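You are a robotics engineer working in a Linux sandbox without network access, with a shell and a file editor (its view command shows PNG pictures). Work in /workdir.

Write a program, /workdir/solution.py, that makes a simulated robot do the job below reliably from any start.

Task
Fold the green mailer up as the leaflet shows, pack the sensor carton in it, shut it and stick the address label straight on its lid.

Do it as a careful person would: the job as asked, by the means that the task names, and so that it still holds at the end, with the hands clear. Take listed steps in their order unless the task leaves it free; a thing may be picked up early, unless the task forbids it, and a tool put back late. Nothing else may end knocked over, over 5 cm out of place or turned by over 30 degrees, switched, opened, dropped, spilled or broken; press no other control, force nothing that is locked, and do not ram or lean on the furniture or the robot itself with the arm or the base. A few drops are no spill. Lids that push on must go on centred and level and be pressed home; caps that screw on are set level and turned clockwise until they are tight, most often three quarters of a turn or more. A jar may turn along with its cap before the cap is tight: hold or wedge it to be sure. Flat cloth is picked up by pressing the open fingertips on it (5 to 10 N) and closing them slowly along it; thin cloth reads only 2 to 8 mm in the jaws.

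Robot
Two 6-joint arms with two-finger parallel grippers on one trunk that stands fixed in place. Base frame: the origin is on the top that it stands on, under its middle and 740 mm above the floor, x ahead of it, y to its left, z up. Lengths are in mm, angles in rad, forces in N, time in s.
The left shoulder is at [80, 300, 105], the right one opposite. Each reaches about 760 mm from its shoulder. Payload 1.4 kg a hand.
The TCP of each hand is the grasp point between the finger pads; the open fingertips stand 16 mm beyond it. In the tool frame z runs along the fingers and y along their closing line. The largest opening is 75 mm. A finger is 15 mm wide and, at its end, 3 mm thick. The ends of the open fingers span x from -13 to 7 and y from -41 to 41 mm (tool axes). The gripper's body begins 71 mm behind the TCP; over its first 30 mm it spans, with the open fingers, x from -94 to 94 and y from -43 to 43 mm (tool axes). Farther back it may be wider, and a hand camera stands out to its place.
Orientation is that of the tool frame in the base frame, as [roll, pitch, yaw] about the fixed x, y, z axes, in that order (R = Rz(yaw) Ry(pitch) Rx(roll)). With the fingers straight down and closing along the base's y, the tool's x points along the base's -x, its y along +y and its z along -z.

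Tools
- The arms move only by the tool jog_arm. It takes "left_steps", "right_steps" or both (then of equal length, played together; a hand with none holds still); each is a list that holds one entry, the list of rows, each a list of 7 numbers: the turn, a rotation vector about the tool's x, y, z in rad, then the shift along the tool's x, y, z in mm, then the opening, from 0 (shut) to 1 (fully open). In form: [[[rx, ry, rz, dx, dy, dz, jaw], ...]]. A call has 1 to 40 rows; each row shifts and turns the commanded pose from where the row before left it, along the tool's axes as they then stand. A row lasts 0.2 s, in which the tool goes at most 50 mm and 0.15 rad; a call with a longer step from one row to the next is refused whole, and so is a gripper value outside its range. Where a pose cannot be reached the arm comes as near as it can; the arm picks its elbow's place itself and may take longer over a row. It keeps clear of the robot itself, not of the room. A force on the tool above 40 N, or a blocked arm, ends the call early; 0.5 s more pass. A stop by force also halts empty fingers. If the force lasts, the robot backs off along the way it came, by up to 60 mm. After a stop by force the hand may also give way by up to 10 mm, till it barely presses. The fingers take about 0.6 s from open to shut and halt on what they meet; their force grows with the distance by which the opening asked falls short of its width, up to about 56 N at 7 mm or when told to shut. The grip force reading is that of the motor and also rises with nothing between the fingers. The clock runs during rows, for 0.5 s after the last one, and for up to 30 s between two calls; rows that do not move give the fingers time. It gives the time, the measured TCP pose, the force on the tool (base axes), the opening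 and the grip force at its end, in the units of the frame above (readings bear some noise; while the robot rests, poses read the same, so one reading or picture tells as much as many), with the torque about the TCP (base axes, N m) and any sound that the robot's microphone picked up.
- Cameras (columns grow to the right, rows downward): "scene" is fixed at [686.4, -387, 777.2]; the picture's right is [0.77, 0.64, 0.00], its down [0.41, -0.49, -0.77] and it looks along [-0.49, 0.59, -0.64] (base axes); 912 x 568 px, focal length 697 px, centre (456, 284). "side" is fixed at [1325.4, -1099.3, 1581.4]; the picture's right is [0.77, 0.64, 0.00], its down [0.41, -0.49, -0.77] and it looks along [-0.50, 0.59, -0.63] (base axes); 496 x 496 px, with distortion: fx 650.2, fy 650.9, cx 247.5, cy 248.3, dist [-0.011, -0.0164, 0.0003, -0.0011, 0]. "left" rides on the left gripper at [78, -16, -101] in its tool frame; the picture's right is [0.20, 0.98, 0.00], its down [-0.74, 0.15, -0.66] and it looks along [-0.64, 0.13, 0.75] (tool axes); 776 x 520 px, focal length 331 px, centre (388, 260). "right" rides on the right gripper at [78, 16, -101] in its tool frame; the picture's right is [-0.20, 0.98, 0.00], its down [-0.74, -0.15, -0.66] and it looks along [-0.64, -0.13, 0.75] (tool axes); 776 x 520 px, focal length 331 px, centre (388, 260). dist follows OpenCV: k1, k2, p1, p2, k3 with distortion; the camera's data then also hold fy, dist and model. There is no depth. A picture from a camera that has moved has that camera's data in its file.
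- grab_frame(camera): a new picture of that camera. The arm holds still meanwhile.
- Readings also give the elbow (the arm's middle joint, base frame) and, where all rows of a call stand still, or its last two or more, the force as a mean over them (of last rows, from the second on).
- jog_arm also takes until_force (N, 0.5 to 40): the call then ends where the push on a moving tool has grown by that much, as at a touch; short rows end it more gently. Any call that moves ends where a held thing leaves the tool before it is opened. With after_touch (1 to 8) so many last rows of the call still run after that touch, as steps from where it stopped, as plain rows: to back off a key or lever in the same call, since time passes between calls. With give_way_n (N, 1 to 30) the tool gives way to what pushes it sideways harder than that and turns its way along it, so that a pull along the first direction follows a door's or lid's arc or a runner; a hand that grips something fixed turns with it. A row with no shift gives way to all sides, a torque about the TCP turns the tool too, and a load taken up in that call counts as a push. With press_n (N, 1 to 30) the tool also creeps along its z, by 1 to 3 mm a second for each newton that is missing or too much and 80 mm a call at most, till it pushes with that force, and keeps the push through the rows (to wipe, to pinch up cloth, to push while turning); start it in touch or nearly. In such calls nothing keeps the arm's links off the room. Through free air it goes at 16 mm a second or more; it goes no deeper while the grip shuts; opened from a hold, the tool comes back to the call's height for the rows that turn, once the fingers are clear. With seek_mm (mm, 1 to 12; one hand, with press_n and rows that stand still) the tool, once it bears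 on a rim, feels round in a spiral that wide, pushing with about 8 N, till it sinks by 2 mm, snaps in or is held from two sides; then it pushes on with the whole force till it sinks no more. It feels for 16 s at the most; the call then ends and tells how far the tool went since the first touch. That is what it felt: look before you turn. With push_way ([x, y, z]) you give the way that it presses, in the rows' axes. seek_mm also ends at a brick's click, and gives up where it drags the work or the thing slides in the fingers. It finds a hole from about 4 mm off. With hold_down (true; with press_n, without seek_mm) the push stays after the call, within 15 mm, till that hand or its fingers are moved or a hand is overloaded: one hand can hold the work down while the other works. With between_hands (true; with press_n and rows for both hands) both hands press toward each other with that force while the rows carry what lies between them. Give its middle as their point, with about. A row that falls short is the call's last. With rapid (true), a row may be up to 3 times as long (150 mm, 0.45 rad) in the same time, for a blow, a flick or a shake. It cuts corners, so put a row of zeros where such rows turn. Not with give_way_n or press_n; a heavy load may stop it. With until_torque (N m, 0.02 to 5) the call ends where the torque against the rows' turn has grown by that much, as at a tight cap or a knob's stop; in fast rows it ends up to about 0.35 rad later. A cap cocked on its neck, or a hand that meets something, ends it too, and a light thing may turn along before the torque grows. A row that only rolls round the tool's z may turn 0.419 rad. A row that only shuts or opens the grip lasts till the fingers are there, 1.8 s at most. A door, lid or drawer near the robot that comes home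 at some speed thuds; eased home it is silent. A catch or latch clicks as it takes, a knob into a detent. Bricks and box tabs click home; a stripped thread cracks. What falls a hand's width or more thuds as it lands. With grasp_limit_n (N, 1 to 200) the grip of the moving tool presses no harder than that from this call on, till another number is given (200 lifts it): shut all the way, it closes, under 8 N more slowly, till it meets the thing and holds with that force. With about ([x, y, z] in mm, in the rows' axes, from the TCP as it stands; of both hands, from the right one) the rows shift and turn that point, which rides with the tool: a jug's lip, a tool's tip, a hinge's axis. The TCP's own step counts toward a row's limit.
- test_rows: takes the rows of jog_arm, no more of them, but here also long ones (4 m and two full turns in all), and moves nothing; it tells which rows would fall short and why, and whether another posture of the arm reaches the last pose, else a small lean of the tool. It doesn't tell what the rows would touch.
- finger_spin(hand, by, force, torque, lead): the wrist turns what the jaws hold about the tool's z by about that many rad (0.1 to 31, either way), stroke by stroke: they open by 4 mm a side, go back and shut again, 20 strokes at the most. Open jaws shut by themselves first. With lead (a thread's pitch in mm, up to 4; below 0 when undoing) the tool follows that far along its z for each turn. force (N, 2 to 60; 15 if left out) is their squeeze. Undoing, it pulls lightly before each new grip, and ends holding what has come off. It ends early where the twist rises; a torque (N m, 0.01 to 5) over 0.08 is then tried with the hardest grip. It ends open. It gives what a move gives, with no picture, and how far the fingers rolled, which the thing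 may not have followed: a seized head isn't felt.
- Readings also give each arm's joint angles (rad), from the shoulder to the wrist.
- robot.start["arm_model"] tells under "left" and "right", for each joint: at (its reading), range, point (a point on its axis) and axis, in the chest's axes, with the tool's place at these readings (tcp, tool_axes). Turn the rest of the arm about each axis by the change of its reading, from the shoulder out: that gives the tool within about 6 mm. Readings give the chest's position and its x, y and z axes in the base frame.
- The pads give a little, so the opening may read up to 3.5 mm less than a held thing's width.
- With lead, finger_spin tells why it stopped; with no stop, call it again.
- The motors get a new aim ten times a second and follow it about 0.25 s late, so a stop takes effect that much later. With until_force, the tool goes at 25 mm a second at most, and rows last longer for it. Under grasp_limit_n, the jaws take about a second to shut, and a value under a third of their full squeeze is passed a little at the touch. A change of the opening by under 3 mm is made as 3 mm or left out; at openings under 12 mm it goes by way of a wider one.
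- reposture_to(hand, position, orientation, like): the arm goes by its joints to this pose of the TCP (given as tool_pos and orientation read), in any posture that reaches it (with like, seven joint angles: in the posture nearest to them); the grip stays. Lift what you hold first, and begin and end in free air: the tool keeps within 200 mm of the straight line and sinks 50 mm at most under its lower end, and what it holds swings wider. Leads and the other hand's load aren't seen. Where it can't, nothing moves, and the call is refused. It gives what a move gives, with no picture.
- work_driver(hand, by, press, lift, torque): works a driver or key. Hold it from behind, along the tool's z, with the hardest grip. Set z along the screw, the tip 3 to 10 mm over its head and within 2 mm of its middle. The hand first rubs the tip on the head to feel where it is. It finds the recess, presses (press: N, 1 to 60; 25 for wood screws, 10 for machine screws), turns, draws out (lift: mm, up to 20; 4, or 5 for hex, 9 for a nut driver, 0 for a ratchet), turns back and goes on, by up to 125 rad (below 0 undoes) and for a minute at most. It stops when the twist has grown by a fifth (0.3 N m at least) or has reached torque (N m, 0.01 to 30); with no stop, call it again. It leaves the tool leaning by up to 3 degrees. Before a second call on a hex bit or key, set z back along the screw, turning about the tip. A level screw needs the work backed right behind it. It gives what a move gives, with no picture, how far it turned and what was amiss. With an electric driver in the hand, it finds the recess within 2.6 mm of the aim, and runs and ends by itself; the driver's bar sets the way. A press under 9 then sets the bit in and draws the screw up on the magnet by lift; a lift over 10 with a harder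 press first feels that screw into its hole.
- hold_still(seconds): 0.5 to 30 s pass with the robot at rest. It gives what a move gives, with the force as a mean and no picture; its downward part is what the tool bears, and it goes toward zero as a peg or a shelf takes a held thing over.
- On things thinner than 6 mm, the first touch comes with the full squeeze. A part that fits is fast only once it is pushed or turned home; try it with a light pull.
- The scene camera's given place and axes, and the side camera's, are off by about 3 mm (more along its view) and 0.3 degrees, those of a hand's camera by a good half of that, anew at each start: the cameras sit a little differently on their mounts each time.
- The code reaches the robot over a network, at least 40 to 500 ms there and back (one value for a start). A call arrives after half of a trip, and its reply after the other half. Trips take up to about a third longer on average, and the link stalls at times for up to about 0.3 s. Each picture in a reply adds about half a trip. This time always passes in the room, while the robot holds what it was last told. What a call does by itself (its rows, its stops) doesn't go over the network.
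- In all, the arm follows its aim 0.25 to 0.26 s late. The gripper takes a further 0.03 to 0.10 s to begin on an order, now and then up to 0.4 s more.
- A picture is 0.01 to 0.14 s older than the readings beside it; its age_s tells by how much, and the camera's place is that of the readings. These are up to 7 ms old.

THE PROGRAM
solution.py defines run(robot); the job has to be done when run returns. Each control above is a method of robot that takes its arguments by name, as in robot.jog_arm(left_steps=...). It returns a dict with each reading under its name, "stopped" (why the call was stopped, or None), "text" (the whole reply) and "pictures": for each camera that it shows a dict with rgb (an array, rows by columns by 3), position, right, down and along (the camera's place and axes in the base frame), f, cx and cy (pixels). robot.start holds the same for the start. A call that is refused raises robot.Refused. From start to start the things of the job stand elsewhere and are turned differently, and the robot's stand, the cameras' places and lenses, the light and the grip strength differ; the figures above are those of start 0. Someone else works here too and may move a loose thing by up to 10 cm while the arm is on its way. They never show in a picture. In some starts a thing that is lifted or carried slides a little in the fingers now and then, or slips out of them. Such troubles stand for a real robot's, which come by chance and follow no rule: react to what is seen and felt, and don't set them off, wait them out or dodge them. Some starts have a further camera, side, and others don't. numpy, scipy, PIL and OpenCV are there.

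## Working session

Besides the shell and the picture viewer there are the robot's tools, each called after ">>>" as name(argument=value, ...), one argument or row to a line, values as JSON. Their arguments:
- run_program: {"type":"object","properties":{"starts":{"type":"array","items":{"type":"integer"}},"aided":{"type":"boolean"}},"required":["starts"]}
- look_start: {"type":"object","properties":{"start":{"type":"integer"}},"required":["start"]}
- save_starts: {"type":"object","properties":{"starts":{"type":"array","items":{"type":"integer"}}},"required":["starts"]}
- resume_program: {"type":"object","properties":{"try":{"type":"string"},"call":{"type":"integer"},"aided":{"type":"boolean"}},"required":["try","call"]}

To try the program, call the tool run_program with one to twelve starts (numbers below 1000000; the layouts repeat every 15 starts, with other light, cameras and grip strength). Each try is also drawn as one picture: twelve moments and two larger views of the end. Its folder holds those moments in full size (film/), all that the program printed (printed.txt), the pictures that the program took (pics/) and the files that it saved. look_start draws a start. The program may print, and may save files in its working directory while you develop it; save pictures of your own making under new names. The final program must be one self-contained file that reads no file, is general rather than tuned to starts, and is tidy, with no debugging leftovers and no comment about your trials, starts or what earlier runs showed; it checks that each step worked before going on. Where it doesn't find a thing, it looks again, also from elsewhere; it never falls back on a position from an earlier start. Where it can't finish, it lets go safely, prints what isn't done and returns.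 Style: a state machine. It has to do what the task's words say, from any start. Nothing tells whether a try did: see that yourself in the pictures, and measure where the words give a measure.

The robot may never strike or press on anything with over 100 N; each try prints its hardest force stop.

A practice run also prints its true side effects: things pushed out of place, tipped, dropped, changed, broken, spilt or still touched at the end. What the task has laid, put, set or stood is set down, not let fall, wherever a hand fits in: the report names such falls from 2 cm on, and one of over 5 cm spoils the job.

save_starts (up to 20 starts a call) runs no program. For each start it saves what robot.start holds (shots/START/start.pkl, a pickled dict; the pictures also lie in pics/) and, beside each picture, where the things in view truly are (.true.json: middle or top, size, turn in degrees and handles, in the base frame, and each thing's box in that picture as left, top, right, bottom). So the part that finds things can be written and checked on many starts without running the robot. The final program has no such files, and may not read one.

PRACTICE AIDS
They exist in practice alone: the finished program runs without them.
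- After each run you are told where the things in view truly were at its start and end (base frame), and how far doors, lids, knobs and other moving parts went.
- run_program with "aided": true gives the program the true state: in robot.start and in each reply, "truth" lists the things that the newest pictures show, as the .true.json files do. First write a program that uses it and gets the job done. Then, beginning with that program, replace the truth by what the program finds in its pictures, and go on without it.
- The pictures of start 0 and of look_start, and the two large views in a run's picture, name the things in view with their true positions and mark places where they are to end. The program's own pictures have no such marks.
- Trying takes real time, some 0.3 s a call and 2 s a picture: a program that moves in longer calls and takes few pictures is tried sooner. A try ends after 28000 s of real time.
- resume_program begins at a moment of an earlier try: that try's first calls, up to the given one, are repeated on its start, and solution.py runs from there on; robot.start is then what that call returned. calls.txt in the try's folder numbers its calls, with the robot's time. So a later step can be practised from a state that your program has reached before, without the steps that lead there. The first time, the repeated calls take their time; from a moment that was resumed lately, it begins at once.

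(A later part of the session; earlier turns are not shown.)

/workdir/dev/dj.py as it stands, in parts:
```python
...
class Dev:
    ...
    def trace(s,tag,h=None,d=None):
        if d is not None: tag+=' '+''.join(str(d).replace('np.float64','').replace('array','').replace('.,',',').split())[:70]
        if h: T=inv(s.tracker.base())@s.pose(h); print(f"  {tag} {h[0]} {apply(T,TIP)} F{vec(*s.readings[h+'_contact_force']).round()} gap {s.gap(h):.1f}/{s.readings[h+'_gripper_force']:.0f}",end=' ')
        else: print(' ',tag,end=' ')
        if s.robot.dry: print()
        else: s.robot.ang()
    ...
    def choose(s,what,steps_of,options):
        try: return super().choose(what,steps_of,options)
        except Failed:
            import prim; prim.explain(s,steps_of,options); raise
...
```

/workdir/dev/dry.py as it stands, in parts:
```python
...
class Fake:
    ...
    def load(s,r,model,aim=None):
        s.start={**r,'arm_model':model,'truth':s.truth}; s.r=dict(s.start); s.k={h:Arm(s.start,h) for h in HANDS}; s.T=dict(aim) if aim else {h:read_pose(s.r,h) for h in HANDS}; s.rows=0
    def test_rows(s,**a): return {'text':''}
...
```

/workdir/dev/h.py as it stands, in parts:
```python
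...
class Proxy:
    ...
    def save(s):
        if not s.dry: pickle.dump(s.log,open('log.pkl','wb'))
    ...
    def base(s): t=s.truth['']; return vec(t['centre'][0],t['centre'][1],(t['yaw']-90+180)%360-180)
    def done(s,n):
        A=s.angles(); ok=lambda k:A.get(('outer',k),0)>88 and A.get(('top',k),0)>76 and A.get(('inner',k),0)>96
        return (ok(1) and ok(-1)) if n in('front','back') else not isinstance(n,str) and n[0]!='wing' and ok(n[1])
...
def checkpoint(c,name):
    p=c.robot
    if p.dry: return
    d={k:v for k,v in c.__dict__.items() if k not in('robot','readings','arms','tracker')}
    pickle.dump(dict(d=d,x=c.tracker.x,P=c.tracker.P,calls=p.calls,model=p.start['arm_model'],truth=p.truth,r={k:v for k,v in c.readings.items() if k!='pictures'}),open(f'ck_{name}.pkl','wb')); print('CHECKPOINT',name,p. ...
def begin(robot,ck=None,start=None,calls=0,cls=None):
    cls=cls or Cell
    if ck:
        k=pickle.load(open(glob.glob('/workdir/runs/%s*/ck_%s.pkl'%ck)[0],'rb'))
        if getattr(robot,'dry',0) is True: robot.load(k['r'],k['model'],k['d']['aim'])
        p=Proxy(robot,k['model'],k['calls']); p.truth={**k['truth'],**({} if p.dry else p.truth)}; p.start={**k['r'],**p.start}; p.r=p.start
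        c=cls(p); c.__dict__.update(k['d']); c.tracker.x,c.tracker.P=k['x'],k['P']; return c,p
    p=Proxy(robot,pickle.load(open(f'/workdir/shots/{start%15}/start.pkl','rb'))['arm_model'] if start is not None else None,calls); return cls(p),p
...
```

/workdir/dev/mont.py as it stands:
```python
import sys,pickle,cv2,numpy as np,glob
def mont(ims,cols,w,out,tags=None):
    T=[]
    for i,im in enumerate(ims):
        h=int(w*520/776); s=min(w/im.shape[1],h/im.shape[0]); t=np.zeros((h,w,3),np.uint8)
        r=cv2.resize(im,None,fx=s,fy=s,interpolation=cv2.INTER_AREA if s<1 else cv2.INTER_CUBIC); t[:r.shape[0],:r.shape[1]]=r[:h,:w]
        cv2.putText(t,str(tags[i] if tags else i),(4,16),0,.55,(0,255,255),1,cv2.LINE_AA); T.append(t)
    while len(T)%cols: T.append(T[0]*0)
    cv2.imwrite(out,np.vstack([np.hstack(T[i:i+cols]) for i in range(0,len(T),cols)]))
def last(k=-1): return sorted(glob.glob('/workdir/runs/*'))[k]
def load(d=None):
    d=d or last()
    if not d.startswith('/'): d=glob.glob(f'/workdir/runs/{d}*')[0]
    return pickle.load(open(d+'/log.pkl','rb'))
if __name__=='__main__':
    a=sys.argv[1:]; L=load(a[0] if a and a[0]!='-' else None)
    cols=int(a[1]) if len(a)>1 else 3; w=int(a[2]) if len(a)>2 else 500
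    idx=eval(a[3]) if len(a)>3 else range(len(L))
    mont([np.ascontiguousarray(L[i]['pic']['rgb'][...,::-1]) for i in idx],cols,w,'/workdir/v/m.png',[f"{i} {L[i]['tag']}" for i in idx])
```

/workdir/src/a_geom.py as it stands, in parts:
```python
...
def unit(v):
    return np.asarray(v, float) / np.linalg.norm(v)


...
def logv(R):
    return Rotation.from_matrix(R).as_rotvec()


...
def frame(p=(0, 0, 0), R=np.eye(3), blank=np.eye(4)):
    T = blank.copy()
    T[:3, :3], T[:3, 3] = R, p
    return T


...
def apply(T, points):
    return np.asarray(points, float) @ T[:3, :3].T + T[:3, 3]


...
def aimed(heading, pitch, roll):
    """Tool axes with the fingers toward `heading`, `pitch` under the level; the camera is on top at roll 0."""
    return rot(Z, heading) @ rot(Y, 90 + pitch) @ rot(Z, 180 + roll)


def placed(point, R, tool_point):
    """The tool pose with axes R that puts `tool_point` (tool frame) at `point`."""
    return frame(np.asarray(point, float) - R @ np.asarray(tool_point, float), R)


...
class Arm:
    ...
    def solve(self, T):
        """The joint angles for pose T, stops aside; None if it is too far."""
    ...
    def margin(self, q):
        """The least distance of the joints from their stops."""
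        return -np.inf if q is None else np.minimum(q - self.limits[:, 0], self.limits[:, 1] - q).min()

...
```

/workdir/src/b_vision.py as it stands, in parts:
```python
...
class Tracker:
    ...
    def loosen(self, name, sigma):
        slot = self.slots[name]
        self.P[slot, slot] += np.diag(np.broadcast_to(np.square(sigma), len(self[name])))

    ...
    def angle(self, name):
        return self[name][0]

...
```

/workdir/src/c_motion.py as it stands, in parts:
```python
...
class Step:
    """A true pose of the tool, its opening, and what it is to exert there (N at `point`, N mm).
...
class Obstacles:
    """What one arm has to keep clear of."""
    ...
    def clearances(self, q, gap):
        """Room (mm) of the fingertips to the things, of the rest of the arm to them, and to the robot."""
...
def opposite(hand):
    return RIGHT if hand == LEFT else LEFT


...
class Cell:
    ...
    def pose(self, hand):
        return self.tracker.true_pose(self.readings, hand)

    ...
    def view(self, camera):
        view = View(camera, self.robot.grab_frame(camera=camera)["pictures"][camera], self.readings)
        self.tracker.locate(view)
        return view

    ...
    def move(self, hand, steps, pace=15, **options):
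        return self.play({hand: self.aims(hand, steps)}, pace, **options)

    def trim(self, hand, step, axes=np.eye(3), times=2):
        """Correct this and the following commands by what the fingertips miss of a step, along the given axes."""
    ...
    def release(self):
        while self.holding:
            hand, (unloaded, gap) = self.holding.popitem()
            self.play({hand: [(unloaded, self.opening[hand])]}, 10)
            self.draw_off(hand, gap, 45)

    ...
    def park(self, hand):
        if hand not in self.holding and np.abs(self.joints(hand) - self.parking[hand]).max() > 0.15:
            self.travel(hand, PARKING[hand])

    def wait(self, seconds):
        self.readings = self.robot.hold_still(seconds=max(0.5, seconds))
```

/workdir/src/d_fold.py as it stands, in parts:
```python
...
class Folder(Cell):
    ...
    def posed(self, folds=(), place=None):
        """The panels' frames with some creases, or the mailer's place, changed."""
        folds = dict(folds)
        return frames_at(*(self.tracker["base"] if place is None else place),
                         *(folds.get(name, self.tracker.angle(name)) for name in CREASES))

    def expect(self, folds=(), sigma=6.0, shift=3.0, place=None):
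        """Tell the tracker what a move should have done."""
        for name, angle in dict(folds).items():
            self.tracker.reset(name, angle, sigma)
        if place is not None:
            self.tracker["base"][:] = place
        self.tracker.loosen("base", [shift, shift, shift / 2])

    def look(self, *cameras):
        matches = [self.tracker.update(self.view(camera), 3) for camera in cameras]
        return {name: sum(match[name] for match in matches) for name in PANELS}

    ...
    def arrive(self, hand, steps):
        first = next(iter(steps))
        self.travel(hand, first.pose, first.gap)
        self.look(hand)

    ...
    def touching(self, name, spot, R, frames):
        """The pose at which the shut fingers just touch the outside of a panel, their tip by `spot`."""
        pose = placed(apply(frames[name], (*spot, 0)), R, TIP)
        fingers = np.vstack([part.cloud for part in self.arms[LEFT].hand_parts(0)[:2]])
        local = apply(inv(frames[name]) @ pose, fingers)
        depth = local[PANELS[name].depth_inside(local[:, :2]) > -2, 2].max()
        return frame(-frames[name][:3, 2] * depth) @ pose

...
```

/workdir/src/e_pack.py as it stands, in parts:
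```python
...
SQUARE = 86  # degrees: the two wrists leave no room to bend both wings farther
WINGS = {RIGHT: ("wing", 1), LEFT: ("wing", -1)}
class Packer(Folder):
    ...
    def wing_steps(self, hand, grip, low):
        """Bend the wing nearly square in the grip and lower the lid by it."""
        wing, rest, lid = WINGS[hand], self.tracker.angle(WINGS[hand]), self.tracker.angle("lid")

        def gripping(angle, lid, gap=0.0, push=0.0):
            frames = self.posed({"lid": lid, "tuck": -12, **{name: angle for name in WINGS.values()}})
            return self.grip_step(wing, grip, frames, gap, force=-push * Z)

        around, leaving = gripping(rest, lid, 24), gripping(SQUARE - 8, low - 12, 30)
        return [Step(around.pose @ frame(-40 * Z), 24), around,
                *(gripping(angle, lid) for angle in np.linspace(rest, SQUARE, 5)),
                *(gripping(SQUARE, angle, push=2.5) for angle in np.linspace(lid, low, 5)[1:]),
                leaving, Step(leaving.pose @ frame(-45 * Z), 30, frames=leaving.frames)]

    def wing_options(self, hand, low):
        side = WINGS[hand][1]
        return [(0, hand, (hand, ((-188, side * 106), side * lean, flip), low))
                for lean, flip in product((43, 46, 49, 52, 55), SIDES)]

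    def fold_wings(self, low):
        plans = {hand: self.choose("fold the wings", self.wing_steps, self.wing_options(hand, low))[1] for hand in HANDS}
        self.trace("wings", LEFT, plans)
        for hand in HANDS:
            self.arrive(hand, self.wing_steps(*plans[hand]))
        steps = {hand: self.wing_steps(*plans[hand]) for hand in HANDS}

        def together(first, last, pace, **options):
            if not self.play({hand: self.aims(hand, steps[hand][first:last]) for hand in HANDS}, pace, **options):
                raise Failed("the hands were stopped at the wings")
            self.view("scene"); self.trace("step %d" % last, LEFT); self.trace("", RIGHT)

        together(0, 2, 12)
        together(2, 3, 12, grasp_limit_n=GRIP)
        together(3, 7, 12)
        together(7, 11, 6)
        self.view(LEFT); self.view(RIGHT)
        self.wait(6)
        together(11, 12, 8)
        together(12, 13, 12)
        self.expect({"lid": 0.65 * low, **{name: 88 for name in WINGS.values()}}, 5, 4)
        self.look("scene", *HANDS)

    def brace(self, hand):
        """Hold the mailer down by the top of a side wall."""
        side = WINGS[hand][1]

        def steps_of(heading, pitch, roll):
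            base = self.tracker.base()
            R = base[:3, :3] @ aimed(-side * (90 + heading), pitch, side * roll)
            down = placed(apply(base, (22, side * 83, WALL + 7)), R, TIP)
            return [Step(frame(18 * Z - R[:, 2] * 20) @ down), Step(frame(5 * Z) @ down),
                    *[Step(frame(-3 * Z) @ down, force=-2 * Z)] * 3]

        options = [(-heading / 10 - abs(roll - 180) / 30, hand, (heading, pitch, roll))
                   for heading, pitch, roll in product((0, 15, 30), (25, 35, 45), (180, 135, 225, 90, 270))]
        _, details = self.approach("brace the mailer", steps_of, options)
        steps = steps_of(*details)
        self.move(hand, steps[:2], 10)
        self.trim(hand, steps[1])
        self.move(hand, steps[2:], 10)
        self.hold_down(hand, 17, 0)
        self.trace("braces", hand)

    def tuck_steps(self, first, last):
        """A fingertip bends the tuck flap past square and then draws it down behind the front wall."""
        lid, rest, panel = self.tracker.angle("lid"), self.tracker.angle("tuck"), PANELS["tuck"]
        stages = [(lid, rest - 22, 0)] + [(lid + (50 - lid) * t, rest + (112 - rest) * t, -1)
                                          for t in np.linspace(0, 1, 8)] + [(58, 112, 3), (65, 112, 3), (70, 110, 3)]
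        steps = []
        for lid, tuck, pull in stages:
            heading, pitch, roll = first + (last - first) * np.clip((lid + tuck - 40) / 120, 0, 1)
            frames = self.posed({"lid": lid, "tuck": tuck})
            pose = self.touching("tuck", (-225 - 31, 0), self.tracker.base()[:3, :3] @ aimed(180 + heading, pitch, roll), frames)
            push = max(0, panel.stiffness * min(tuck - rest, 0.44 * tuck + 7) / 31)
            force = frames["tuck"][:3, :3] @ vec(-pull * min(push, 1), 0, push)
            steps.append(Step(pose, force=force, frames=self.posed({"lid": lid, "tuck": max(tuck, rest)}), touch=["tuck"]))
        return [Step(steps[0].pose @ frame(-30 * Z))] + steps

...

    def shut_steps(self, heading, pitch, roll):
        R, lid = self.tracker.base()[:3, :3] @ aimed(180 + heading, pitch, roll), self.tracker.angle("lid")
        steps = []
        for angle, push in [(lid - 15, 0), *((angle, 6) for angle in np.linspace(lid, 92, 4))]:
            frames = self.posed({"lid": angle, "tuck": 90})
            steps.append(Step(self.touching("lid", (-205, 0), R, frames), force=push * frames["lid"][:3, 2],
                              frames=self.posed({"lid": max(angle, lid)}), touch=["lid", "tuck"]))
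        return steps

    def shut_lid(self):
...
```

>>> resume_program(
  try="035_start1",
  call=318,
  aided=true,
)

```text
start 1: the program ran to its end; ended at 838 s after 47 calls; force stops 0; side effects: post box flap is still touched; post box left roll is still touched; picture: runs/036_start1/film.png
truly, at the start (base frame, mm): green mailer middle [199.0, 242.0, 2.0], turned 103.0 degrees; sensor carton middle [136.0, -116.0, 16.0], turned 91.0 degrees; green mailer inside top [195.0, 241.0, 3.0], turned 103.0 degrees; address label middle [124.0, 554.0, 75.0], turned 91.0 degrees; green mailer front wall middle [282.0, 262.0, 2.0], turned to 0.0 degrees (shut 90.0, open 0.0); green mailer right front ear middle [256.0, 368.0, 2.0], turned to -0.0 degrees (shut 90.0, open 0.0); green mailer left front ear middle [307.0, 154.0, 2.0], turned to -0.0 degrees (shut 90.0, open 0.0); green mailer right outer wall middle [172.0, 356.0, 2.0], turned to -0.0 degrees (shut 90.0, open 0.0); green mailer left outer wall middle [226.0, 127.0, 2.0], turned to -0.0 degrees (shut 90.0, open 0.0); green mailer right wall top middle [164.0, 388.0, 2.0], turned to 0.0 degrees (shut 90.0, open 0.0); green mailer left wall top middle [234.0, 96.0, 2.0], turned to 0.0 degrees (shut 90.0, open 0.0); green mailer right inner wall middle [157.0, 418.0, 2.0], turned to 0.0 degrees (shut 90.0, open 0.0); green mailer left inner wall middle [241.0, 65.0, 2.0], turned to 0.0 degrees (shut 90.0, open 0.0); green mailer back wall middle [116.0, 222.0, 2.0], turned to -0.0 degrees (shut 90.0, open 0.0); green mailer right back ear middle [92.0, 329.0, 2.0], turned to 0.0 degrees (shut 90.0, open 0.0); green mailer left back ear middle [143.0, 115.0, 2.0], turned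 to 0.0 degrees (shut 90.0, open 0.0)
truly, at the end (base frame, mm): green mailer middle [295.0, -1.0, 2.0], turned -110.0 degrees; sensor carton middle [291.0, 4.0, 19.0], turned 70.0 degrees; green mailer inside top [298.0, -3.0, 3.0], turned -110.0 degrees; address label middle [124.0, 554.0, 75.0], turned 91.0 degrees; green mailer tuck flap middle [272.0, 7.0, 158.0], turned to 53.4 degrees (shut 90.0, open 0.0); green mailer left wall top middle [324.0, 79.0, 59.0], turned to 96.2 degrees (shut 90.0, open 0.0); green mailer left outer wall middle [325.0, 82.0, 31.0], turned to 89.4 degrees (shut 90.0, open 0.0); green mailer left inner wall middle [322.0, 75.0, 30.0], turned to 83.0 degrees (shut 90.0, open 0.0); green mailer left lid wing middle [338.0, 79.0, 100.0], turned to 49.4 degrees (shut 90.0, open 0.0); green mailer lid middle [321.0, -11.0, 108.0], turned to 28.1 degrees (shut 90.0, open 0.0); green mailer front wall middle [241.0, 18.0, 30.0], turned to 89.5 degrees (shut 90.0, open 0.0); green mailer right lid wing middle [276.0, -91.0, 100.0], turned to 50.6 degrees (shut 90.0, open 0.0); green mailer right wall top middle [265.0, -82.0, 59.0], turned to 95.8 degrees (shut 90.0, open 0.0); green mailer back wall middle [347.0, -20.0, 31.0], turned to 91.3 degrees (shut 90.0, open 0.0); green mailer right inner wall middle [267.0, -79.0, 30.0], turned to 84.4 degrees (shut 90.0, open 0.0); green mailer right outer wall middle [264.0, -85.0, 31.0], turned to 89.4 degrees (shut 90.0, open 0.0)
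truly, parts that move: green mailer front wall turns from 90 (shut) to 0 (open) degrees: 0 at the start, 0 to 89.5 on the way, 89.5 at the end; green mailer right front ear turns from 90 (shut) to 0 (open) degrees: -0 at the start, -0 to -0 on the way, -0 at the end; green mailer left front ear turns from 90 (shut) to 0 (open) degrees: -0 at the start, -0 to 89.5 on the way, 89.5 at the end; green mailer right outer wall turns from 90 (shut) to 0 (open) degrees: -0 at the start, -0 to 89.6 on the way, 89.4 at the end; green mailer left outer wall turns from 90 (shut) to 0 (open) degrees: -0 at the start, -0 to 89.6 on the way, 89.4 at the end; green mailer right wall top turns from 90 (shut) to 0 (open) degrees: 0 at the start, 0 to 96 on the way, 95.8 at the end; green mailer left wall top turns from 90 (shut) to 0 (open) degrees: 0 at the start, 0 to 96.2 on the way, 96.2 at the end; green mailer right inner wall turns from 90 (shut) to 0 (open) degrees: 0 at the start, 0 to 99.3 on the way, 84.4 at the end
-1. -2.] gap 0.0/11 LI=16 w-=66 w+=63 | [ 331.    6. -179.] 0 c332
  tuck 0 r [-33.   16.5 219.2] F[-2. -1. -2.] gap 0.0/11 LI=16 w-=66 w+=62 | [ 331.    6. -179.] 0 c334
  tuck 1 r [-35.6   0.7 196.9] F[ 0.  0. -0.] gap 0.0/11 LI=16 w-=65 w+=62 | [ 331.    6. -179.] 0 c336
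  tuck 2 r [-23.6  -0.1 193.7] F[2. 0. 1.] gap 0.0/11 LI=16 w-=65 w+=61 TU=2 | [ 331.    6. -179.] 0 c338
  tuck 3 r [ -4.3  -0.3 186.2] F[ 2. -0. -0.] gap 0.0/11 FR=90 fe+=90 fe-=90 o+=90 o-=89 t+=86 t-=86 i+=93 i-=93 BA=91 be+=90 be-=90 LI=21 w-=66 w+=62 TU=10 | [ 330.    5. -179.] 0 c340
  tuck 4 r [  9.5   0.8 179.3] F[2. 0. 3.] gap 0.0/11 FR=90 fe+=90 fe-=90 o+=90 o-=89 t+=94 t-=95 i+=86 i-=84 BA=91 be+=90 be-=90 LI=27 w-=66 w+=61 TU=9 | [ 330.    5. -179.] 0 c342
  tuck 5 r [ 13.5   1.1 176.2] F[ 3. -0.  5.] gap 0.0/11 FR=90 fe+=90 fe-=90 o+=90 o-=89 t+=95 t-=96 i+=85 i-=84 BA=91 be+=90 be-=90 LI=28 w-=62 w+=58 TU=15 | [ 330.    5. -179.] 0 c344
  tuck 6 r [ 14.9   1.2 172.5] F[ 3. -1.  7.] gap 0.0/11 FR=90 fe+=90 fe-=90 o+=90 o-=90 t+=95 t-=96 i+=85 i-=84 BA=91 be+=90 be-=90 LI=27 w-=59 w+=57 TU=24 | [ 330.    5. -179.] 0 c346
  tuck 7 r [ 12.3   0.8 168.6] F[ 1. -2. 12.] gap 0.0/10 FR=90 fe+=90 fe-=90 o+=90 o-=90 t+=95 t-=96 i+=85 i-=84 BA=91 be+=90 be-=90 LI=27 w-=58 w+=56 TU=32 | [ 330.    5. -179.] 0 c348
  tuck 8 r [  7.8  -0.2 165.3] F[-1. -3. 10.] gap 0.0/11 FR=90 fe+=90 fe-=90 o+=90 o-=90 t+=95 t-=96 i+=85 i-=84 BA=91 be+=90 be-=90 LI=27 w-=57 w+=56 TU=39 | [ 330.    5. -179.] 0 c350
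  tuck 9 r [  3.3  -1.2 161.4] F[ 1. -2. 13.] gap 0.0/11 FR=90 fe+=90 fe-=90 o+=90 o-=89 t+=95 t-=96 i+=85 i-=84 BA=91 be+=90 be-=90 LI=28 w-=55 w+=56 TU=49 | [ 330.    5. -179.] 0 c354
  tuck 10 r [  4.3  -1.6 155.9] F[ 0. -5. 18.] gap 0.0/11 FR=90 fe+=90 fe-=90 o+=90 o-=89 t+=96 t-=96 i+=85 i-=84 BA=91 be+=90 be-=90 LI=28 w-=54 w+=55 TU=51 | [ 330.    5. -179.] 0 c356
  tuck 11 r [  4.5  -1.7 155.7] F[-1. -6. 19.] gap 0.0/10 FR=90 fe+=90 fe-=90 o+=90 o-=89 t+=96 t-=96 i+=85 i-=83 BA=91 be+=90 be-=90 LI=28 w-=54 w+=55 TU=53 | [ 330.    5. -179.] 0 c358
  tuck 12 r [  4.7  -1.5 154.3] F[-2. -6. 22.] gap 0.0/11 FR=90 fe+=90 fe-=90 o+=90 o-=89 t+=96 t-=96 i+=85 i-=83 BA=91 be+=90 be-=90 LI=28 w-=54 w+=55 TU=54 | [ 330.    5. -179.] 0 c360
   look 15 sr [0 6] err [35.4  7.4 20.8] t+-16 t--18 i++16 i-+18 BA-2 LI+42 w-+18 w++16 TU+44
   ADOPT
  tucked FR=90 fe+=90 fe-=90 o+=89 o-=89 t+=96 t-=96 i+=84 i-=83 BA=91 be+=90 be-=90 LI=28 w-=50 w+=51 TU=53 | [295.  -1. 160.] 0 c365
CHECKPOINT tucked 365
```

```bash
cd /workdir; cat runs/036*/printed.txt | cut -c1-200 | head -24
```

```text
sync left [ 1.3 -1.1 -0. ]
sync right [1.2 1.6 0.2]
   look 0 l [152 161] err [-0.9 -0.9 -0.3] BA-2 LI+3
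  brace the mailer (0,25,270) l [  19.4 -101.3   89.2] F[ 0. -0. -0.] gap 0.0/8 LI=17 w-=68 w+=66 | [ 331.    6. -179.] 0 c326
  braces l [ 21.3 -85.7  57.7] F[-1.  1. 20.] gap 0.0/8 LI=17 w-=67 w+=64 | [ 331.    6. -179.] 0 c330
CHECKPOINT braced 330
   look 1 r [25 36] err [-0.6 -0.6 -0.2] BA-2 LI+4 w-+2 w++5
  tuck the flap in (([70,58,135.]),([25,40,135.])) r [-30.8  18.6 218.9] F[-2. -1. -2.] gap 0.0/11 LI=16 w-=66 w+=63 | [ 331.    6. -179.] 0 c332
  tuck 0 r [-33.   16.5 219.2] F[-2. -1. -2.] gap 0.0/11 LI=16 w-=66 w+=62 | [ 331.    6. -179.] 0 c334
  tuck 1 r [-35.6   0.7 196.9] F[ 0.  0. -0.] gap 0.0/11 LI=16 w-=65 w+=62 | [ 331.    6. -179.] 0 c336
  tuck 2 r [-23.6  -0.1 193.7] F[2. 0. 1.] gap 0.0/11 LI=16 w-=65 w+=61 TU=2 | [ 331.    6. -179.] 0 c338
  tuck 3 r [ -4.3  -0.3 186.2] F[ 2. -0. -0.] gap 0.0/11 FR=90 fe+=90 fe-=90 o+=90 o-=89 t+=86 t-=86 i+=93 i-=93 BA=91 be+=90 be-=90 LI=21 w-=66 w+=62 TU=10 | [ 330.    5. -179.] 0 c340
  tuck 4 r [  9.5   0.8 179.3] F[2. 0. 3.] gap 0.0/11 FR=90 fe+=90 fe-=90 o+=90 o-=89 t+=94 t-=95 i+=86 i-=84 BA=91 be+=90 be-=90 LI=27 w-=66 w+=61 TU=9 | [ 330.    5. -179.] 0 c342
  tuck 5 r [ 13.5   1.1 176.2] F[ 3. -0.  5.] gap 0.0/11 FR=90 fe+=90 fe-=90 o+=90 o-=89 t+=95 t-=96 i+=85 i-=84 BA=91 be+=90 be-=90 LI=28 w-=62 w+=58 TU=15 | [ 330.    5. -179.] 0 c344
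  tuck 6 r [ 14.9   1.2 172.5] F[ 3. -1.  7.] gap 0.0/11 FR=90 fe+=90 fe-=90 o+=90 o-=90 t+=95 t-=96 i+=85 i-=84 BA=91 be+=90 be-=90 LI=27 w-=59 w+=57 TU=24 | [ 330.    5. -179.] 0 c346
  tuck 7 r [ 12.3   0.8 168.6] F[ 1. -2. 12.] gap 0.0/10 FR=90 fe+=90 fe-=90 o+=90 o-=90 t+=95 t-=96 i+=85 i-=84 BA=91 be+=90 be-=90 LI=27 w-=58 w+=56 TU=32 | [ 330.    5. -179.] 0 c348
  tuck 8 r [  7.8  -0.2 165.3] F[-1. -3. 10.] gap 0.0/11 FR=90 fe+=90 fe-=90 o+=90 o-=90 t+=95 t-=96 i+=85 i-=84 BA=91 be+=90 be-=90 LI=27 w-=57 w+=56 TU=39 | [ 330.    5. -179.] 0 c350
  tuck 9 r [  3.3  -1.2 161.4] F[ 1. -2. 13.] gap 0.0/11 FR=90 fe+=90 fe-=90 o+=90 o-=89 t+=95 t-=96 i+=85 i-=84 BA=91 be+=90 be-=90 LI=28 w-=55 w+=56 TU=49 | [ 330.    5. -179.] 0 c354
  tuck 10 r [  4.3  -1.6 155.9] F[ 0. -5. 18.] gap 0.0/11 FR=90 fe+=90 fe-=90 o+=90 o-=89 t+=96 t-=96 i+=85 i-=84 BA=91 be+=90 be-=90 LI=28 w-=54 w+=55 TU=51 | [ 330.    5. -179.] 0 c356
  tuck 11 r [  4.5  -1.7 155.7] F[-1. -6. 19.] gap 0.0/10 FR=90 fe+=90 fe-=90 o+=90 o-=89 t+=96 t-=96 i+=85 i-=83 BA=91 be+=90 be-=90 LI=28 w-=54 w+=55 TU=53 | [ 330.    5. -179.] 0 c358
  tuck 12 r [  4.7  -1.5 154.3] F[-2. -6. 22.] gap 0.0/11 FR=90 fe+=90 fe-=90 o+=90 o-=89 t+=96 t-=96 i+=85 i-=83 BA=91 be+=90 be-=90 LI=28 w-=54 w+=55 TU=54 | [ 330.    5. -179.] 0 c360
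   look 15 sr [0 6] err [35.4  7.4 20.8] t+-16 t--18 i++16 i-+18 BA-2 LI+42 w-+18 w++16 TU+44
   ADOPT
  tucked FR=90 fe+=90 fe-=90 o+=89 o-=89 t+=96 t-=96 i+=84 i-=83 BA=91 be+=90 be-=90 LI=28 w-=50 w+=51 TU=53 | [295.  -1. 160.] 0 c365
```

```bash
cd /workdir; python3 - <<'E'
s=open('src/e_pack.py').read()
a=s.index('        around, leaving = gripping(rest, lid, 24)'); b=s.index('    def wing_options')
s=s[:a]+'''        around, lowered = gripping(rest, lid, 24), gripping(SQUARE, low, 16)
        leaving = placed(apply(lowered.pose, TIP), gripping(SQUARE - 8, low).pose[:3, :3], TIP)
        return [Step(around.pose @ frame(-40 * Z), 24), around,
                *(gripping(angle, lid) for angle in np.linspace(rest, SQUARE, 5)),
                *(gripping(SQUARE, angle, push=2.5) for angle in np.linspace(lid, low, 5)[1:]), lowered,
                *(Step(leaving @ frame(-back * Z), 16, frames=lowered.frames, touch=[wing]) for back in (0, 50))]

'''+s[b:]
a=s.index('        self.view(LEFT); self.view(RIGHT)\n        self.wait(6)'); b=s.index('    def brace')
s=s[:a]+'''        self.holding[holder] = self.aim[holder], 18
        self.move(opposite(holder), steps[opposite(holder)][11:], 10)
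        self.expect({"lid": low - 3, **{name: 87 for name in WINGS.values()}}, 3, 4)
        self.tracker.loosen("tuck", 4)
        self.look("scene", opposite(holder))

'''+s[b:]
s=s.replace('def fold_wings(self, low):','def fold_wings(self, holder, low):\n        """The holder keeps its wing, for the lid would spring up and let both wings out."""')
s=s.replace('''self.view("scene"); self.trace("step %d" % last, LEFT); self.trace("", RIGHT)''','''self.trace("step %d" % last, LEFT)''')
a=s.index('    def tuck_steps'); b=s.index('    def shut_steps')
s=s[:a]+'''    def tuck_steps(self, lid, rest, first, last, across):
        """A fingertip bends the tuck flap past square and then draws it down behind the front wall."""
        panel = PANELS["tuck"]
        stages = [(lid, rest - 22, 0), (lid, rest + 8, 0)]
        stages += [(lid + (52 - lid) * t, rest + (114 - rest) * t, -1) for t in np.linspace(0, 1, 7)[1:]]
        stages += [(59, 114, 3), (66, 113, 3), (72, 110, 3)]
        steps = []
        for lid, tuck, pull in stages:
            heading, pitch, roll = first + (last - first) * np.clip((lid + tuck - 40) / 120, 0, 1)
            frames = self.posed({"lid": lid, "tuck": tuck})
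            R = self.tracker.base()[:3, :3] @ aimed(180 + heading, pitch, roll)
            push = max(0, panel.stiffness * min(tuck - rest, 0.44 * tuck + 7) / 33)
            force = frames["tuck"][:3, :3] @ vec(-pull * min(push, 1), 0, push)
            steps.append(Step(self.touching("tuck", (-225 - 33, across), R, frames), force=force,
                              frames=self.posed({"lid": lid, "tuck": max(tuck, rest)}), touch=["tuck"]))
        return [Step(steps[0].pose @ frame(-25 * Z))] + steps

    def tuck_in(self):
        (holder,), start = self.holding, (self.tracker.angle("lid"), self.tracker.angle("tuck"))
        hand = opposite(holder)
        mirror = vec(WINGS[hand][1], 1, WINGS[hand][1])
        options = [(-(first[0] + last[0]) / 30, hand, (*start, vec(*first, roll) * mirror, vec(*last, roll) * mirror, 0))
                   for first, last, roll in product(((30, 75), (50, 68), (70, 58)), ((25, 40), (45, 40), (25, 52)),
                                                    (90, 135, 180, 225))]
        holding, self.holding = self.holding, {}
        _, details = self.choose("tuck the flap in", self.tuck_steps, options)
        self.holding = holding
        self.trace("tuck plan", hand, details)
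        self.arrive(hand, self.tuck_steps(*details))
        self.move(hand, self.tuck_steps(*details)[:3], 8)
        self.view("scene"); self.trace("on the tuck", hand)
        self.release()
        self.holding[hand] = self.aim[hand], 0
        self.expect({"lid": start[0], "tuck": start[1] + 10}, 6, 4)
        self.brace(holder)
        del self.holding[hand]
        steps = self.tuck_steps(*details)
        for i, step in enumerate(steps[3:], 3):
            self.move(hand, [step], 8)
            if i < 9: self.trim(hand, step, times=1 + (i == 8))
            self.view(hand if i in (5, 8, 11) else "scene")
            self.trace("tuck %d %s" % (i, self.correction[hand]), hand)
        self.correction[hand][:] = 0
        self.move(hand, [Step(steps[-1].pose @ frame(-40 * Z))], 10)
        self.expect({"lid": 70, "tuck": 99}, 5, 3)
        self.look("scene", hand)

'''+s[b:]
open('src/e_pack.py','w').write(s)
s=open('dev/h.py').read()
s=s.replace("ok=lambda k:A.get(('outer',k),0)>88 and A.get(('top',k),0)>76 and A.get(('inner',k),0)>96","ok=lambda k:A.get(('outer',k),0)>88 and A.get(('top',k),0)+A.get(('inner',k),0)>176")
open('dev/h.py','w').write(s)
E
cd dev; cat > exp.py <<'E'
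from dj import *
from d_fold import *
CK=('032_start1','packed')
def run(robot):
    c,p=begin(robot,ck=CK,cls=J)
    try: go(c,p)
    finally: p.save()
def go(c,p):
    t=c.tracker
    c.fold_wings(LEFT,42); c.trace('wings'); checkpoint(c,'wings')
    if t.angle('lid')<30: return
    c.tuck_in(); c.trace('tucked'); checkpoint(c,'tucked')
    if t.angle('tuck')<85 or t.angle('lid')<55: return
    c.shut_lid(); c.trace('shut'); c.park(LEFT); c.park(RIGHT); c.wait(20); c.look('scene'); c.trace('end'); checkpoint(c,'shut')
E
python3 dry.py 032 2>&1 | tail -26 | cut -c1-200
```

```text
  wings {'left':('left',((-188,-106),-55,-1),42),'right':('right',((-188,106), l [  24.6 -402.4  144.4] F[ 0. -1.  0.] gap 0.0/46 
  step 2 l [ -58.3 -105.9  133. ] F[ 0. -1.  0.] gap 24.0/46 
  step 3 l [ -58.3 -105.9  133. ] F[ 0. -1.  0.] gap 2.4/46 
  step 7 l [-30.6 -79.  133.5] F[ 0. -1.  0.] gap 2.4/46 
  step 11 l [ 11.3 -79.   96.7] F[ 0. -1.  0.] gap 2.4/46 
  wings 
  tuck plan ((39.0),(-0.9618206505206264),([50,68,90.]),([25,40,90.]),0) r [ 59.7  85.4 107.1] F[-0.  1.  1.] gap 16.0/10 
  on the tuck r [ 27.1   0.1 175.6] F[-0.  1.  1.] gap 2.4/10 
  brace the mailer (0,25,225) l [  21.9 -101.1   91.5] F[ 0. -1.  0.] gap 2.4/46 
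  braces l [  33.5 -115.1    0.1] F[ 0. -1.  0.] gap 2.4/46 
  tuck 3 [0. 0. 0.] r [ 36.8   0.1 167.2] F[-0.  1.  1.] gap 2.4/10 
  tuck 4 [0. 0. 0.] r [ 46.8   0.1 152.2] F[-0.  1.  1.] gap 2.4/10 
  tuck 5 [0. 0. 0.] r [ 51.4   0.1 136.7] F[-0.  1.  1.] gap 2.4/10 
  tuck 6 [0. 0. 0.] r [ 51.4   0.1 122.3] F[-0.  1.  1.] gap 2.4/10 
  tuck 7 [0. 0. 0.] r [ 47.2   0.1 109.3] F[-0.  1.  1.] gap 2.4/10 
  tuck 8 [0. 0. 0.] r [40.8  0.1 99.6] F[-0.  1.  1.] gap 2.4/10 
  tuck 9 [0. 0. 0.] r [45.3  0.1 87.3] F[-0.  1.  1.] gap 2.4/10 
  tuck 10 [0. 0. 0.] r [48.7  0.1 74.6] F[-0.  1.  1.] gap 2.4/10 
  tuck 11 [0. 0. 0.] r [51.5  0.1 63.6] F[-0.  1.  1.] gap 2.4/10 
  tucked 
  shut the lid (0,70,-180) l [  9.9   0.1 119.5] F[ 0. -1.  0.] gap 2.4/46 
  down l [31.9  0.1 63.1] F[ 0. -1.  0.] gap 2.4/46 
  pressed l [ 45.2 -13.1  37.7] F[ 0. -1.  0.] gap 2.4/46 
  shut 
  end 
dry ok, robot s 80.2 cpu 8.5
```

>>> resume_program(
  try="032_start1",
  call=296,
  aided=true,
)

```text
start 1: the program crashed; ended at 782 s after 18 calls; force stops 0; side effects: post box flap is still touched; picture: runs/037_start1/film.png
truly, at the start (base frame, mm): green mailer middle [199.0, 242.0, 2.0], turned 103.0 degrees; sensor carton middle [136.0, -116.0, 16.0], turned 91.0 degrees; green mailer inside top [195.0, 241.0, 3.0], turned 103.0 degrees; address label middle [124.0, 554.0, 75.0], turned 91.0 degrees; green mailer front wall middle [282.0, 262.0, 2.0], turned to 0.0 degrees (shut 90.0, open 0.0); green mailer right front ear middle [256.0, 368.0, 2.0], turned to -0.0 degrees (shut 90.0, open 0.0); green mailer left front ear middle [307.0, 154.0, 2.0], turned to -0.0 degrees (shut 90.0, open 0.0); green mailer right outer wall middle [172.0, 356.0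, 2.0], turned to -0.0 degrees (shut 90.0, open 0.0); green mailer left outer wall middle [226.0, 127.0, 2.0], turned to -0.0 degrees (shut 90.0, open 0.0); green mailer right wall top middle [164.0, 388.0, 2.0], turned to 0.0 degrees (shut 90.0, open 0.0); green mailer left wall top middle [234.0, 96.0, 2.0], turned to 0.0 degrees (shut 90.0, open 0.0); green mailer right inner wall middle [157.0, 418.0, 2.0], turned to 0.0 degrees (shut 90.0, open 0.0); green mailer left inner wall middle [241.0, 65.0, 2.0], turned to 0.0 degrees (shut 90.0, open 0.0); green mailer back wall middle [116.0, 222.0, 2.0], turned to -0.0 degrees (shut 90.0, open 0.0); green mailer right back ear middle [92.0, 329.0, 2.0], turned to 0.0 degrees (shut 90.0, open 0.0); green mailer left back ear middle [143.0, 115.0, 2.0], turned to 0.0 degrees (shut 90.0, open 0.0)
truly, at the end (base frame, mm): green mailer middle [329.0, 5.0, 2.0], turned -90.0 degrees; sensor carton middle [323.0, 9.0, 19.0], turned 90.0 degrees; green mailer inside top [333.0, 5.0, 3.0], turned -90.0 degrees; address label middle [124.0, 554.0, 75.0], turned 91.0 degrees; green mailer tuck flap middle [301.0, 5.0, 166.0], turned to 1.3 degrees (shut 90.0, open 0.0); green mailer lid middle [350.0, 5.0, 103.0], turned to 36.6 degrees (shut 90.0, open 0.0); green mailer right lid wing middle [333.0, -73.0, 91.0], turned to 86.4 degrees (shut 90.0, open 0.0); green mailer left lid wing middle [333.0, 83.0, 91.0], turned to 86.5 degrees (shut 90.0, open 0.0); green mailer right wall top middle [329.0, -80.0, 60.0], turned to 80.2 degrees (shut 90.0, open 0.0); green mailer front wall middle [272.0, 5.0, 30.0], turned to 89.5 degrees (shut 90.0, open 0.0); green mailer left wall top middle [328.0, 90.0, 60.0], turned to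 78.4 degrees (shut 90.0, open 0.0); green mailer right inner wall middle [329.0, -77.0, 32.0], turned to 99.0 degrees (shut 90.0, open 0.0); green mailer right front ear middle [297.0, -80.0, 29.0], turned to 89.5 degrees (shut 90.0, open 0.0); green mailer right outer wall middle [329.0, -84.0, 31.0], turned to 89.6 degrees (shut 90.0, open 0.0); green mailer back wall middle [385.0, 5.0, 31.0], turned to 91.3 degrees (shut 90.0, open 0.0); green mailer left inner wall middle [328.0, 86.0, 32.0], turned to 100.8 degrees (shut 90.0, open 0.0)
truly, parts that move: green mailer front wall turns from 90 (shut) to 0 (open) degrees: 0 at the start, 0 to 89.5 on the way, 89.5 at the end; green mailer right front ear turns from 90 (shut) to 0 (open) degrees: -0 at the start, -0 to 89.5 on the way, 89.5 at the end; green mailer left front ear turns from 90 (shut) to 0 (open) degrees: -0 at the start, -0 to 89.5 on the way, 89.5 at the end; green mailer right outer wall turns from 90 (shut) to 0 (open) degrees: -0 at the start, -0 to 89.6 on the way, 89.6 at the end; green mailer left outer wall turns from 90 (shut) to 0 (open) degrees: -0 at the start, -0 to 89.6 on the way, 89.6 at the end; green mailer right wall top turns from 90 (shut) to 0 (open) degrees: 0 at the start, 0 to 80.2 on the way, 80.2 at the end; green mailer left wall top turns from 90 (shut) to 0 (open) degrees: 0 at the start, 0 to 78.5 on the way, 78.4 at the end; green mailer right inner wall turns from 90 (shut) to 0 (open) degrees: 0 at the start, 0 to 99.3 on the way, 99 at the end
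look 1 r [83 87] err [-1.4 -0.6 -0.1]
  step 2 l [ -58.4 -105.8  131.2] F[ 1. -0.  0.] gap 23.9/0  | [ 328.    5. -179.] 0 c301
  step 3 l [ -58.3 -106.2  130.7] F[ 0.  0. -0.] gap 2.2/59 w-=3 | [ 326.    6. -180.] 0 c302
  step 7 l [-30.8 -81.7 131.9] F[ 0. -0.  0.] gap 2.2/59 w-=86 w+=84 | [ 326.    6. -180.] 0 c303
  step 11 l [  9.2 -80.3  95.3] F[ 0. -1.  3.] gap 2.2/59 LI=40 w-=87 w+=87 | [ 330.    5. -179.] 0 c304
   look 2 sr [74 91] err [-2.1 -1.7 -1.1] LI+2
  wings LI=40 w-=87 w+=87 | [ 329.    5. -180.] 0 c307
CHECKPOINT wings 307
  tuck plan ((41.81499223394574),(-0.5304119783073303),([50,68,90.]),([25,40,90.]) r [ 59.9  88.1 103.3] F[ 1.  0. -1.] gap 16.1/0 LI=40 w-=87 w+=87 | [ 329.    5. -180.] 0 c307
   look 4 r [59 68] err [ 0.3 -1.6  0.4] BA-2 LI+3
  TEXT 310 None ['right hand out of reach, approached as far as the arm can: row 7 (row 7: the arm would meet the other arm; short by 6.0 mm and 0.0 rad)']
  on the tuck r [ 23.2   3.6 172.7] F[0. 0. 0.] gap 0.0/0 LI=40 w-=87 w+=87 | [ 329.    5. -180.] 0 c311
  TEXT 314 None ['left hand out of reach, approached as far as the arm can: row 18 (row 18: the arm would meet the other arm; short by 6.0 mm and 0.035 rad)']
Traceback (most recent call last):
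  File "solution.py", line 3, in run
    def run(robot): exp.run(robot)
                    ~~~~~~~^^^^^^^
  File "/workdir/dev/exp.py", line 6, in run
    try: go(c,p)
         ~~^^^^^
  File "/workdir/dev/exp.py", line 12, in go
    c.tuck_in(); c.trace('tucked'); checkpoint(c,'tucked')
    ~~~~~~~~~^^
  File "/workdir/src/e_pack.py", line 146, in tuck_in
    self.brace(holder)
    ~~~~~~~~~~^^^^^^^^
  File "/workdir/src/e_pack.py", line 104, in brace
    _, details = self.approach("brace the mailer", steps_of, options)
                 ~~~~~~~~~~~~~^^^^^^^^^^^^^^^^^^^^^^^^^^^^^^^^^^^^^^^
  File "/workdir/src/d_fold.py", line 72, in approach
    self.arrive(hand, steps_of(*details))
    ~~~~~~~~~~~^^^^^^^^^^^^^^^^^^^^^^^^^^
  File "/workdir/src/d_fold.py", line 65, in arrive
    self.travel(hand, first.pose, first.gap)
    ~~~~~~~~~~~^^^^^^^^^^^^^^^^^^^^^^^^^^^^^
  File "/workdir/src/c_motion.py", line 302, in travel
    raise Failed("the %s arm met something on its way" % hand)
c_motion.Failed: the left arm met something on its way
```

```bash
cd /workdir; cat runs/037*/printed.txt | cut -c1-200 | head -12
```

```text
  wings {'left':('left',((-188,-106),-55,-1),42),'right':('right',((-188,106), l [  24.7 -402.5  144.2] F[-0.  0.  0.] gap 0.0/45  | [ 328.    5. -179.] 0 c296
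   look 0 l [57 58] err [-2.3 -1.4 -0.2]
   look 1 r [83 87] err [-1.4 -0.6 -0.1]
  step 2 l [ -58.4 -105.8  131.2] F[ 1. -0.  0.] gap 23.9/0  | [ 328.    5. -179.] 0 c301
  step 3 l [ -58.3 -106.2  130.7] F[ 0.  0. -0.] gap 2.2/59 w-=3 | [ 326.    6. -180.] 0 c302
  step 7 l [-30.8 -81.7 131.9] F[ 0. -0.  0.] gap 2.2/59 w-=86 w+=84 | [ 326.    6. -180.] 0 c303
  step 11 l [  9.2 -80.3  95.3] F[ 0. -1.  3.] gap 2.2/59 LI=40 w-=87 w+=87 | [ 330.    5. -179.] 0 c304
   look 2 sr [74 91] err [-2.1 -1.7 -1.1] LI+2
  wings LI=40 w-=87 w+=87 | [ 329.    5. -180.] 0 c307
CHECKPOINT wings 307
  tuck plan ((41.81499223394574),(-0.5304119783073303),([50,68,90.]),([25,40,90.]) r [ 59.9  88.1 103.3] F[ 1.  0. -1.] gap 16.1/0 LI=40 w-=87 w+=87 | [ 329.    5. -180.] 0 c307
   look 4 r [59 68] err [ 0.3 -1.6  0.4] BA-2 LI+3
```

```bash
cd /workdir/dev; cat > exp.py <<'E'
from dj import *
from d_fold import *
CK=('032_start1','packed')
def run(robot):
    c,p=begin(robot,ck=CK,cls=J)
    rng=np.random.default_rng(1); out=[]
    def rows(A,poses,gap):
        R=[]
        for T in poses:
            M=inv(A)@T; R.append([*logv(M[:3,:3]),*M[:3,3],gap/75]); A=T
        return [np.array(R).tolist()]
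    def way(h,T,n=12):
        a,b=c.arms[h].solve(c.aim[h]),c.arms[h].solve(T); return [c.arms[h].pose(a+(b-a)*t) for t in np.linspace(0,1,n+1)[1:]]
    def clear(L,R):
        qL,qR=c.arms[LEFT].solve(L),c.arms[RIGHT].solve(R)
        if min(c.arms[LEFT].margin(qL),c.arms[RIGHT].margin(qR))<.1: return None
        return Obstacles(c,RIGHT,other=(qL,0)).clearances(qR,0)[2]
    while len(out)<(3 if p.dry else 220):
        P={h:placed(vec(330,0,0)+rng.uniform((-70,-80,40),(70,80,170)),aimed(s*rng.uniform(-20,100),rng.uniform(10,85),180+rng.uniform(-110,110)),TIP) for h,s in ((LEFT,-1),(RIGHT,1))}
        d=unit(vec(rng.normal()*.3,1,0))
        at=lambda t:(frame(d*t)@P[LEFT],frame(-d*t)@P[RIGHT])
        ts=np.arange(150,-60,-10); cl=[clear(*at(t)) for t in ts]
        i=next((k for k,x in enumerate(cl) if x is not None and x<75),None)
        if not i or any(x is None for x in cl[i-1:i+6]) or len(cl)<i+6: continue
        seq=[at(ts[i-1]-2.2*k) for k in range(1,29)]; S=at(ts[i-1])
        W={h:way(h,S[j])+[s[j] for s in seq] for j,h in enumerate(HANDS)}
        gap=0 if len(out)%3 else 50
        r=p.robot.test_rows(left_steps=rows(c.aim[LEFT],W[LEFT],gap),right_steps=rows(c.aim[RIGHT],W[RIGHT],gap))
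        out.append((W,gap,r['text']))
        if len(out)<4: print(r['text'][:700])
    pickle.dump((out,p.start['arm_model'],{k:v for k,v in p.start.items() if k!='pictures'}),open('meet.pkl' if not p.dry else '/tmp/meet.pkl','wb'))
E
python3 dry.py 032 2>&1 | tail -3 | cut -c1-200
```

```text
dry ok, robot s 0.0 cpu 0.4
```

>>> resume_program(
  try="032_start1",
  call=296,
  aided=true,
)

```text
start 1: the program ran to its end; ended at 862 s after 220 calls; force stops 0; side effects: none; picture: runs/038_start1/film.png
truly, at the start (base frame, mm): green mailer middle [199.0, 242.0, 2.0], turned 103.0 degrees; sensor carton middle [136.0, -116.0, 16.0], turned 91.0 degrees; green mailer inside top [195.0, 241.0, 3.0], turned 103.0 degrees; address label middle [124.0, 554.0, 75.0], turned 91.0 degrees; green mailer front wall middle [282.0, 262.0, 2.0], turned to 0.0 degrees (shut 90.0, open 0.0); green mailer right front ear middle [256.0, 368.0, 2.0], turned to -0.0 degrees (shut 90.0, open 0.0); green mailer left front ear middle [307.0, 154.0, 2.0], turned to -0.0 degrees (shut 90.0, open 0.0); green mailer right outer wall middle [172.0, 356.0, 2.0], turned to -0.0 degrees (shut 90.0, open 0.0); green mailer left outer wall middle [226.0, 127.0, 2.0], turned to -0.0 degrees (shut 90.0, open 0.0); green mailer right wall top middle [164.0, 388.0, 2.0], turned to 0.0 degrees (shut 90.0, open 0.0); green mailer left wall top middle [234.0, 96.0, 2.0], turned to 0.0 degrees (shut 90.0, open 0.0); green mailer right inner wall middle [157.0, 418.0, 2.0], turned to 0.0 degrees (shut 90.0, open 0.0); green mailer left inner wall middle [241.0, 65.0, 2.0], turned to 0.0 degrees (shut 90.0, open 0.0); green mailer back wall middle [116.0, 222.0, 2.0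], turned to -0.0 degrees (shut 90.0, open 0.0); green mailer right back ear middle [92.0, 329.0, 2.0], turned to 0.0 degrees (shut 90.0, open 0.0); green mailer left back ear middle [143.0, 115.0, 2.0], turned to 0.0 degrees (shut 90.0, open 0.0)
truly, at the end (base frame, mm): green mailer middle [328.0, 5.0, 2.0], turned -89.0 degrees; sensor carton middle [323.0, 9.0, 19.0], turned 91.0 degrees; green mailer inside top [332.0, 5.0, 3.0], turned -89.0 degrees; address label middle [124.0, 554.0, 75.0], turned 91.0 degrees; label feeder middle [88.0, 554.0, 38.0], turned 91.0 degrees; green mailer left lid wing middle [383.0, 104.0, 115.0], turned to 1.3 degrees (shut 90.0, open 0.0); green mailer right lid wing middle [387.0, -93.0, 115.0], turned to 0.5 degrees (shut 90.0, open 0.0); green mailer left wall top middle [327.0, 90.0, 60.0], turned to 78.5 degrees (shut 90.0, open 0.0); green mailer right wall top middle [329.0, -81.0, 60.0], turned to 79.9 degrees (shut 90.0, open 0.0); green mailer left outer wall middle [327.0, 93.0, 31.0], turned to 89.6 degrees (shut 90.0, open 0.0); green mailer left inner wall middle [327.0, 86.0, 32.0], turned to 100.7 degrees (shut 90.0, open 0.0); green mailer right outer wall middle [329.0, -84.0, 31.0], turned to 89.6 degrees (shut 90.0, open 0.0); green mailer left back ear middle [358.0, 90.0, 29.0], turned to 89.5 degrees (shut 90.0, open 0.0); green mailer right inner wall middle [329.0, -77.0, 32.0], turned to 99.3 degrees (shut 90.0, open 0.0); green mailer right back ear middle [361.0, -80.0, 29.0], turned to 89.5 degrees (shut 90.0, open 0.0); green mailer tuck flap middle [386.0, 6.0, 195.0], turned to -0.9 degrees (shut 90.0, open 0.0)
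truly, parts that move: green mailer front wall turns from 90 (shut) to 0 (open) degrees: 0 at the start, 0 to 0 on the way, 0 at the end; green mailer right front ear turns from 90 (shut) to 0 (open) degrees: -0 at the start, -0 to -0 on the way, -0 at the end; green mailer left front ear turns from 90 (shut) to 0 (open) degrees: -0 at the start, -0 to -0 on the way, -0 at the end; green mailer right outer wall turns from 90 (shut) to 0 (open) degrees: -0 at the start, -0 to 89.6 on the way, 89.6 at the end; green mailer left outer wall turns from 90 (shut) to 0 (open) degrees: -0 at the start, -0 to 89.6 on the way, 89.6 at the end; green mailer right wall top turns from 90 (shut) to 0 (open) degrees: 0 at the start, 0 to 79.9 on the way, 79.9 at the end; green mailer left wall top turns from 90 (shut) to 0 (open) degrees: 0 at the start, 0 to 78.5 on the way, 78.5 at the end; green mailer right inner wall turns from 90 (shut) to 0 (open) degrees: 0 at the start, 0 to 99.3 on the way, 99.3 at the end
every row is in reach
every row is in reach
every row is in reach
```

```bash
cd /workdir/dev; python3 - <<'E'
from h import *
import collections,re
out,model,st=pickle.load(open(glob.glob('/workdir/runs/038*/meet.pkl')[0],'rb'))
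print(collections.Counter(re.sub(r'[\d.]+','N',o[2])[:150] for o in out).most_common(8))
print([o[2][:500] for o in out if 'meet' in o[2]][:2])
E
```

```text
[('every row is in reach', 220)]
[]
```

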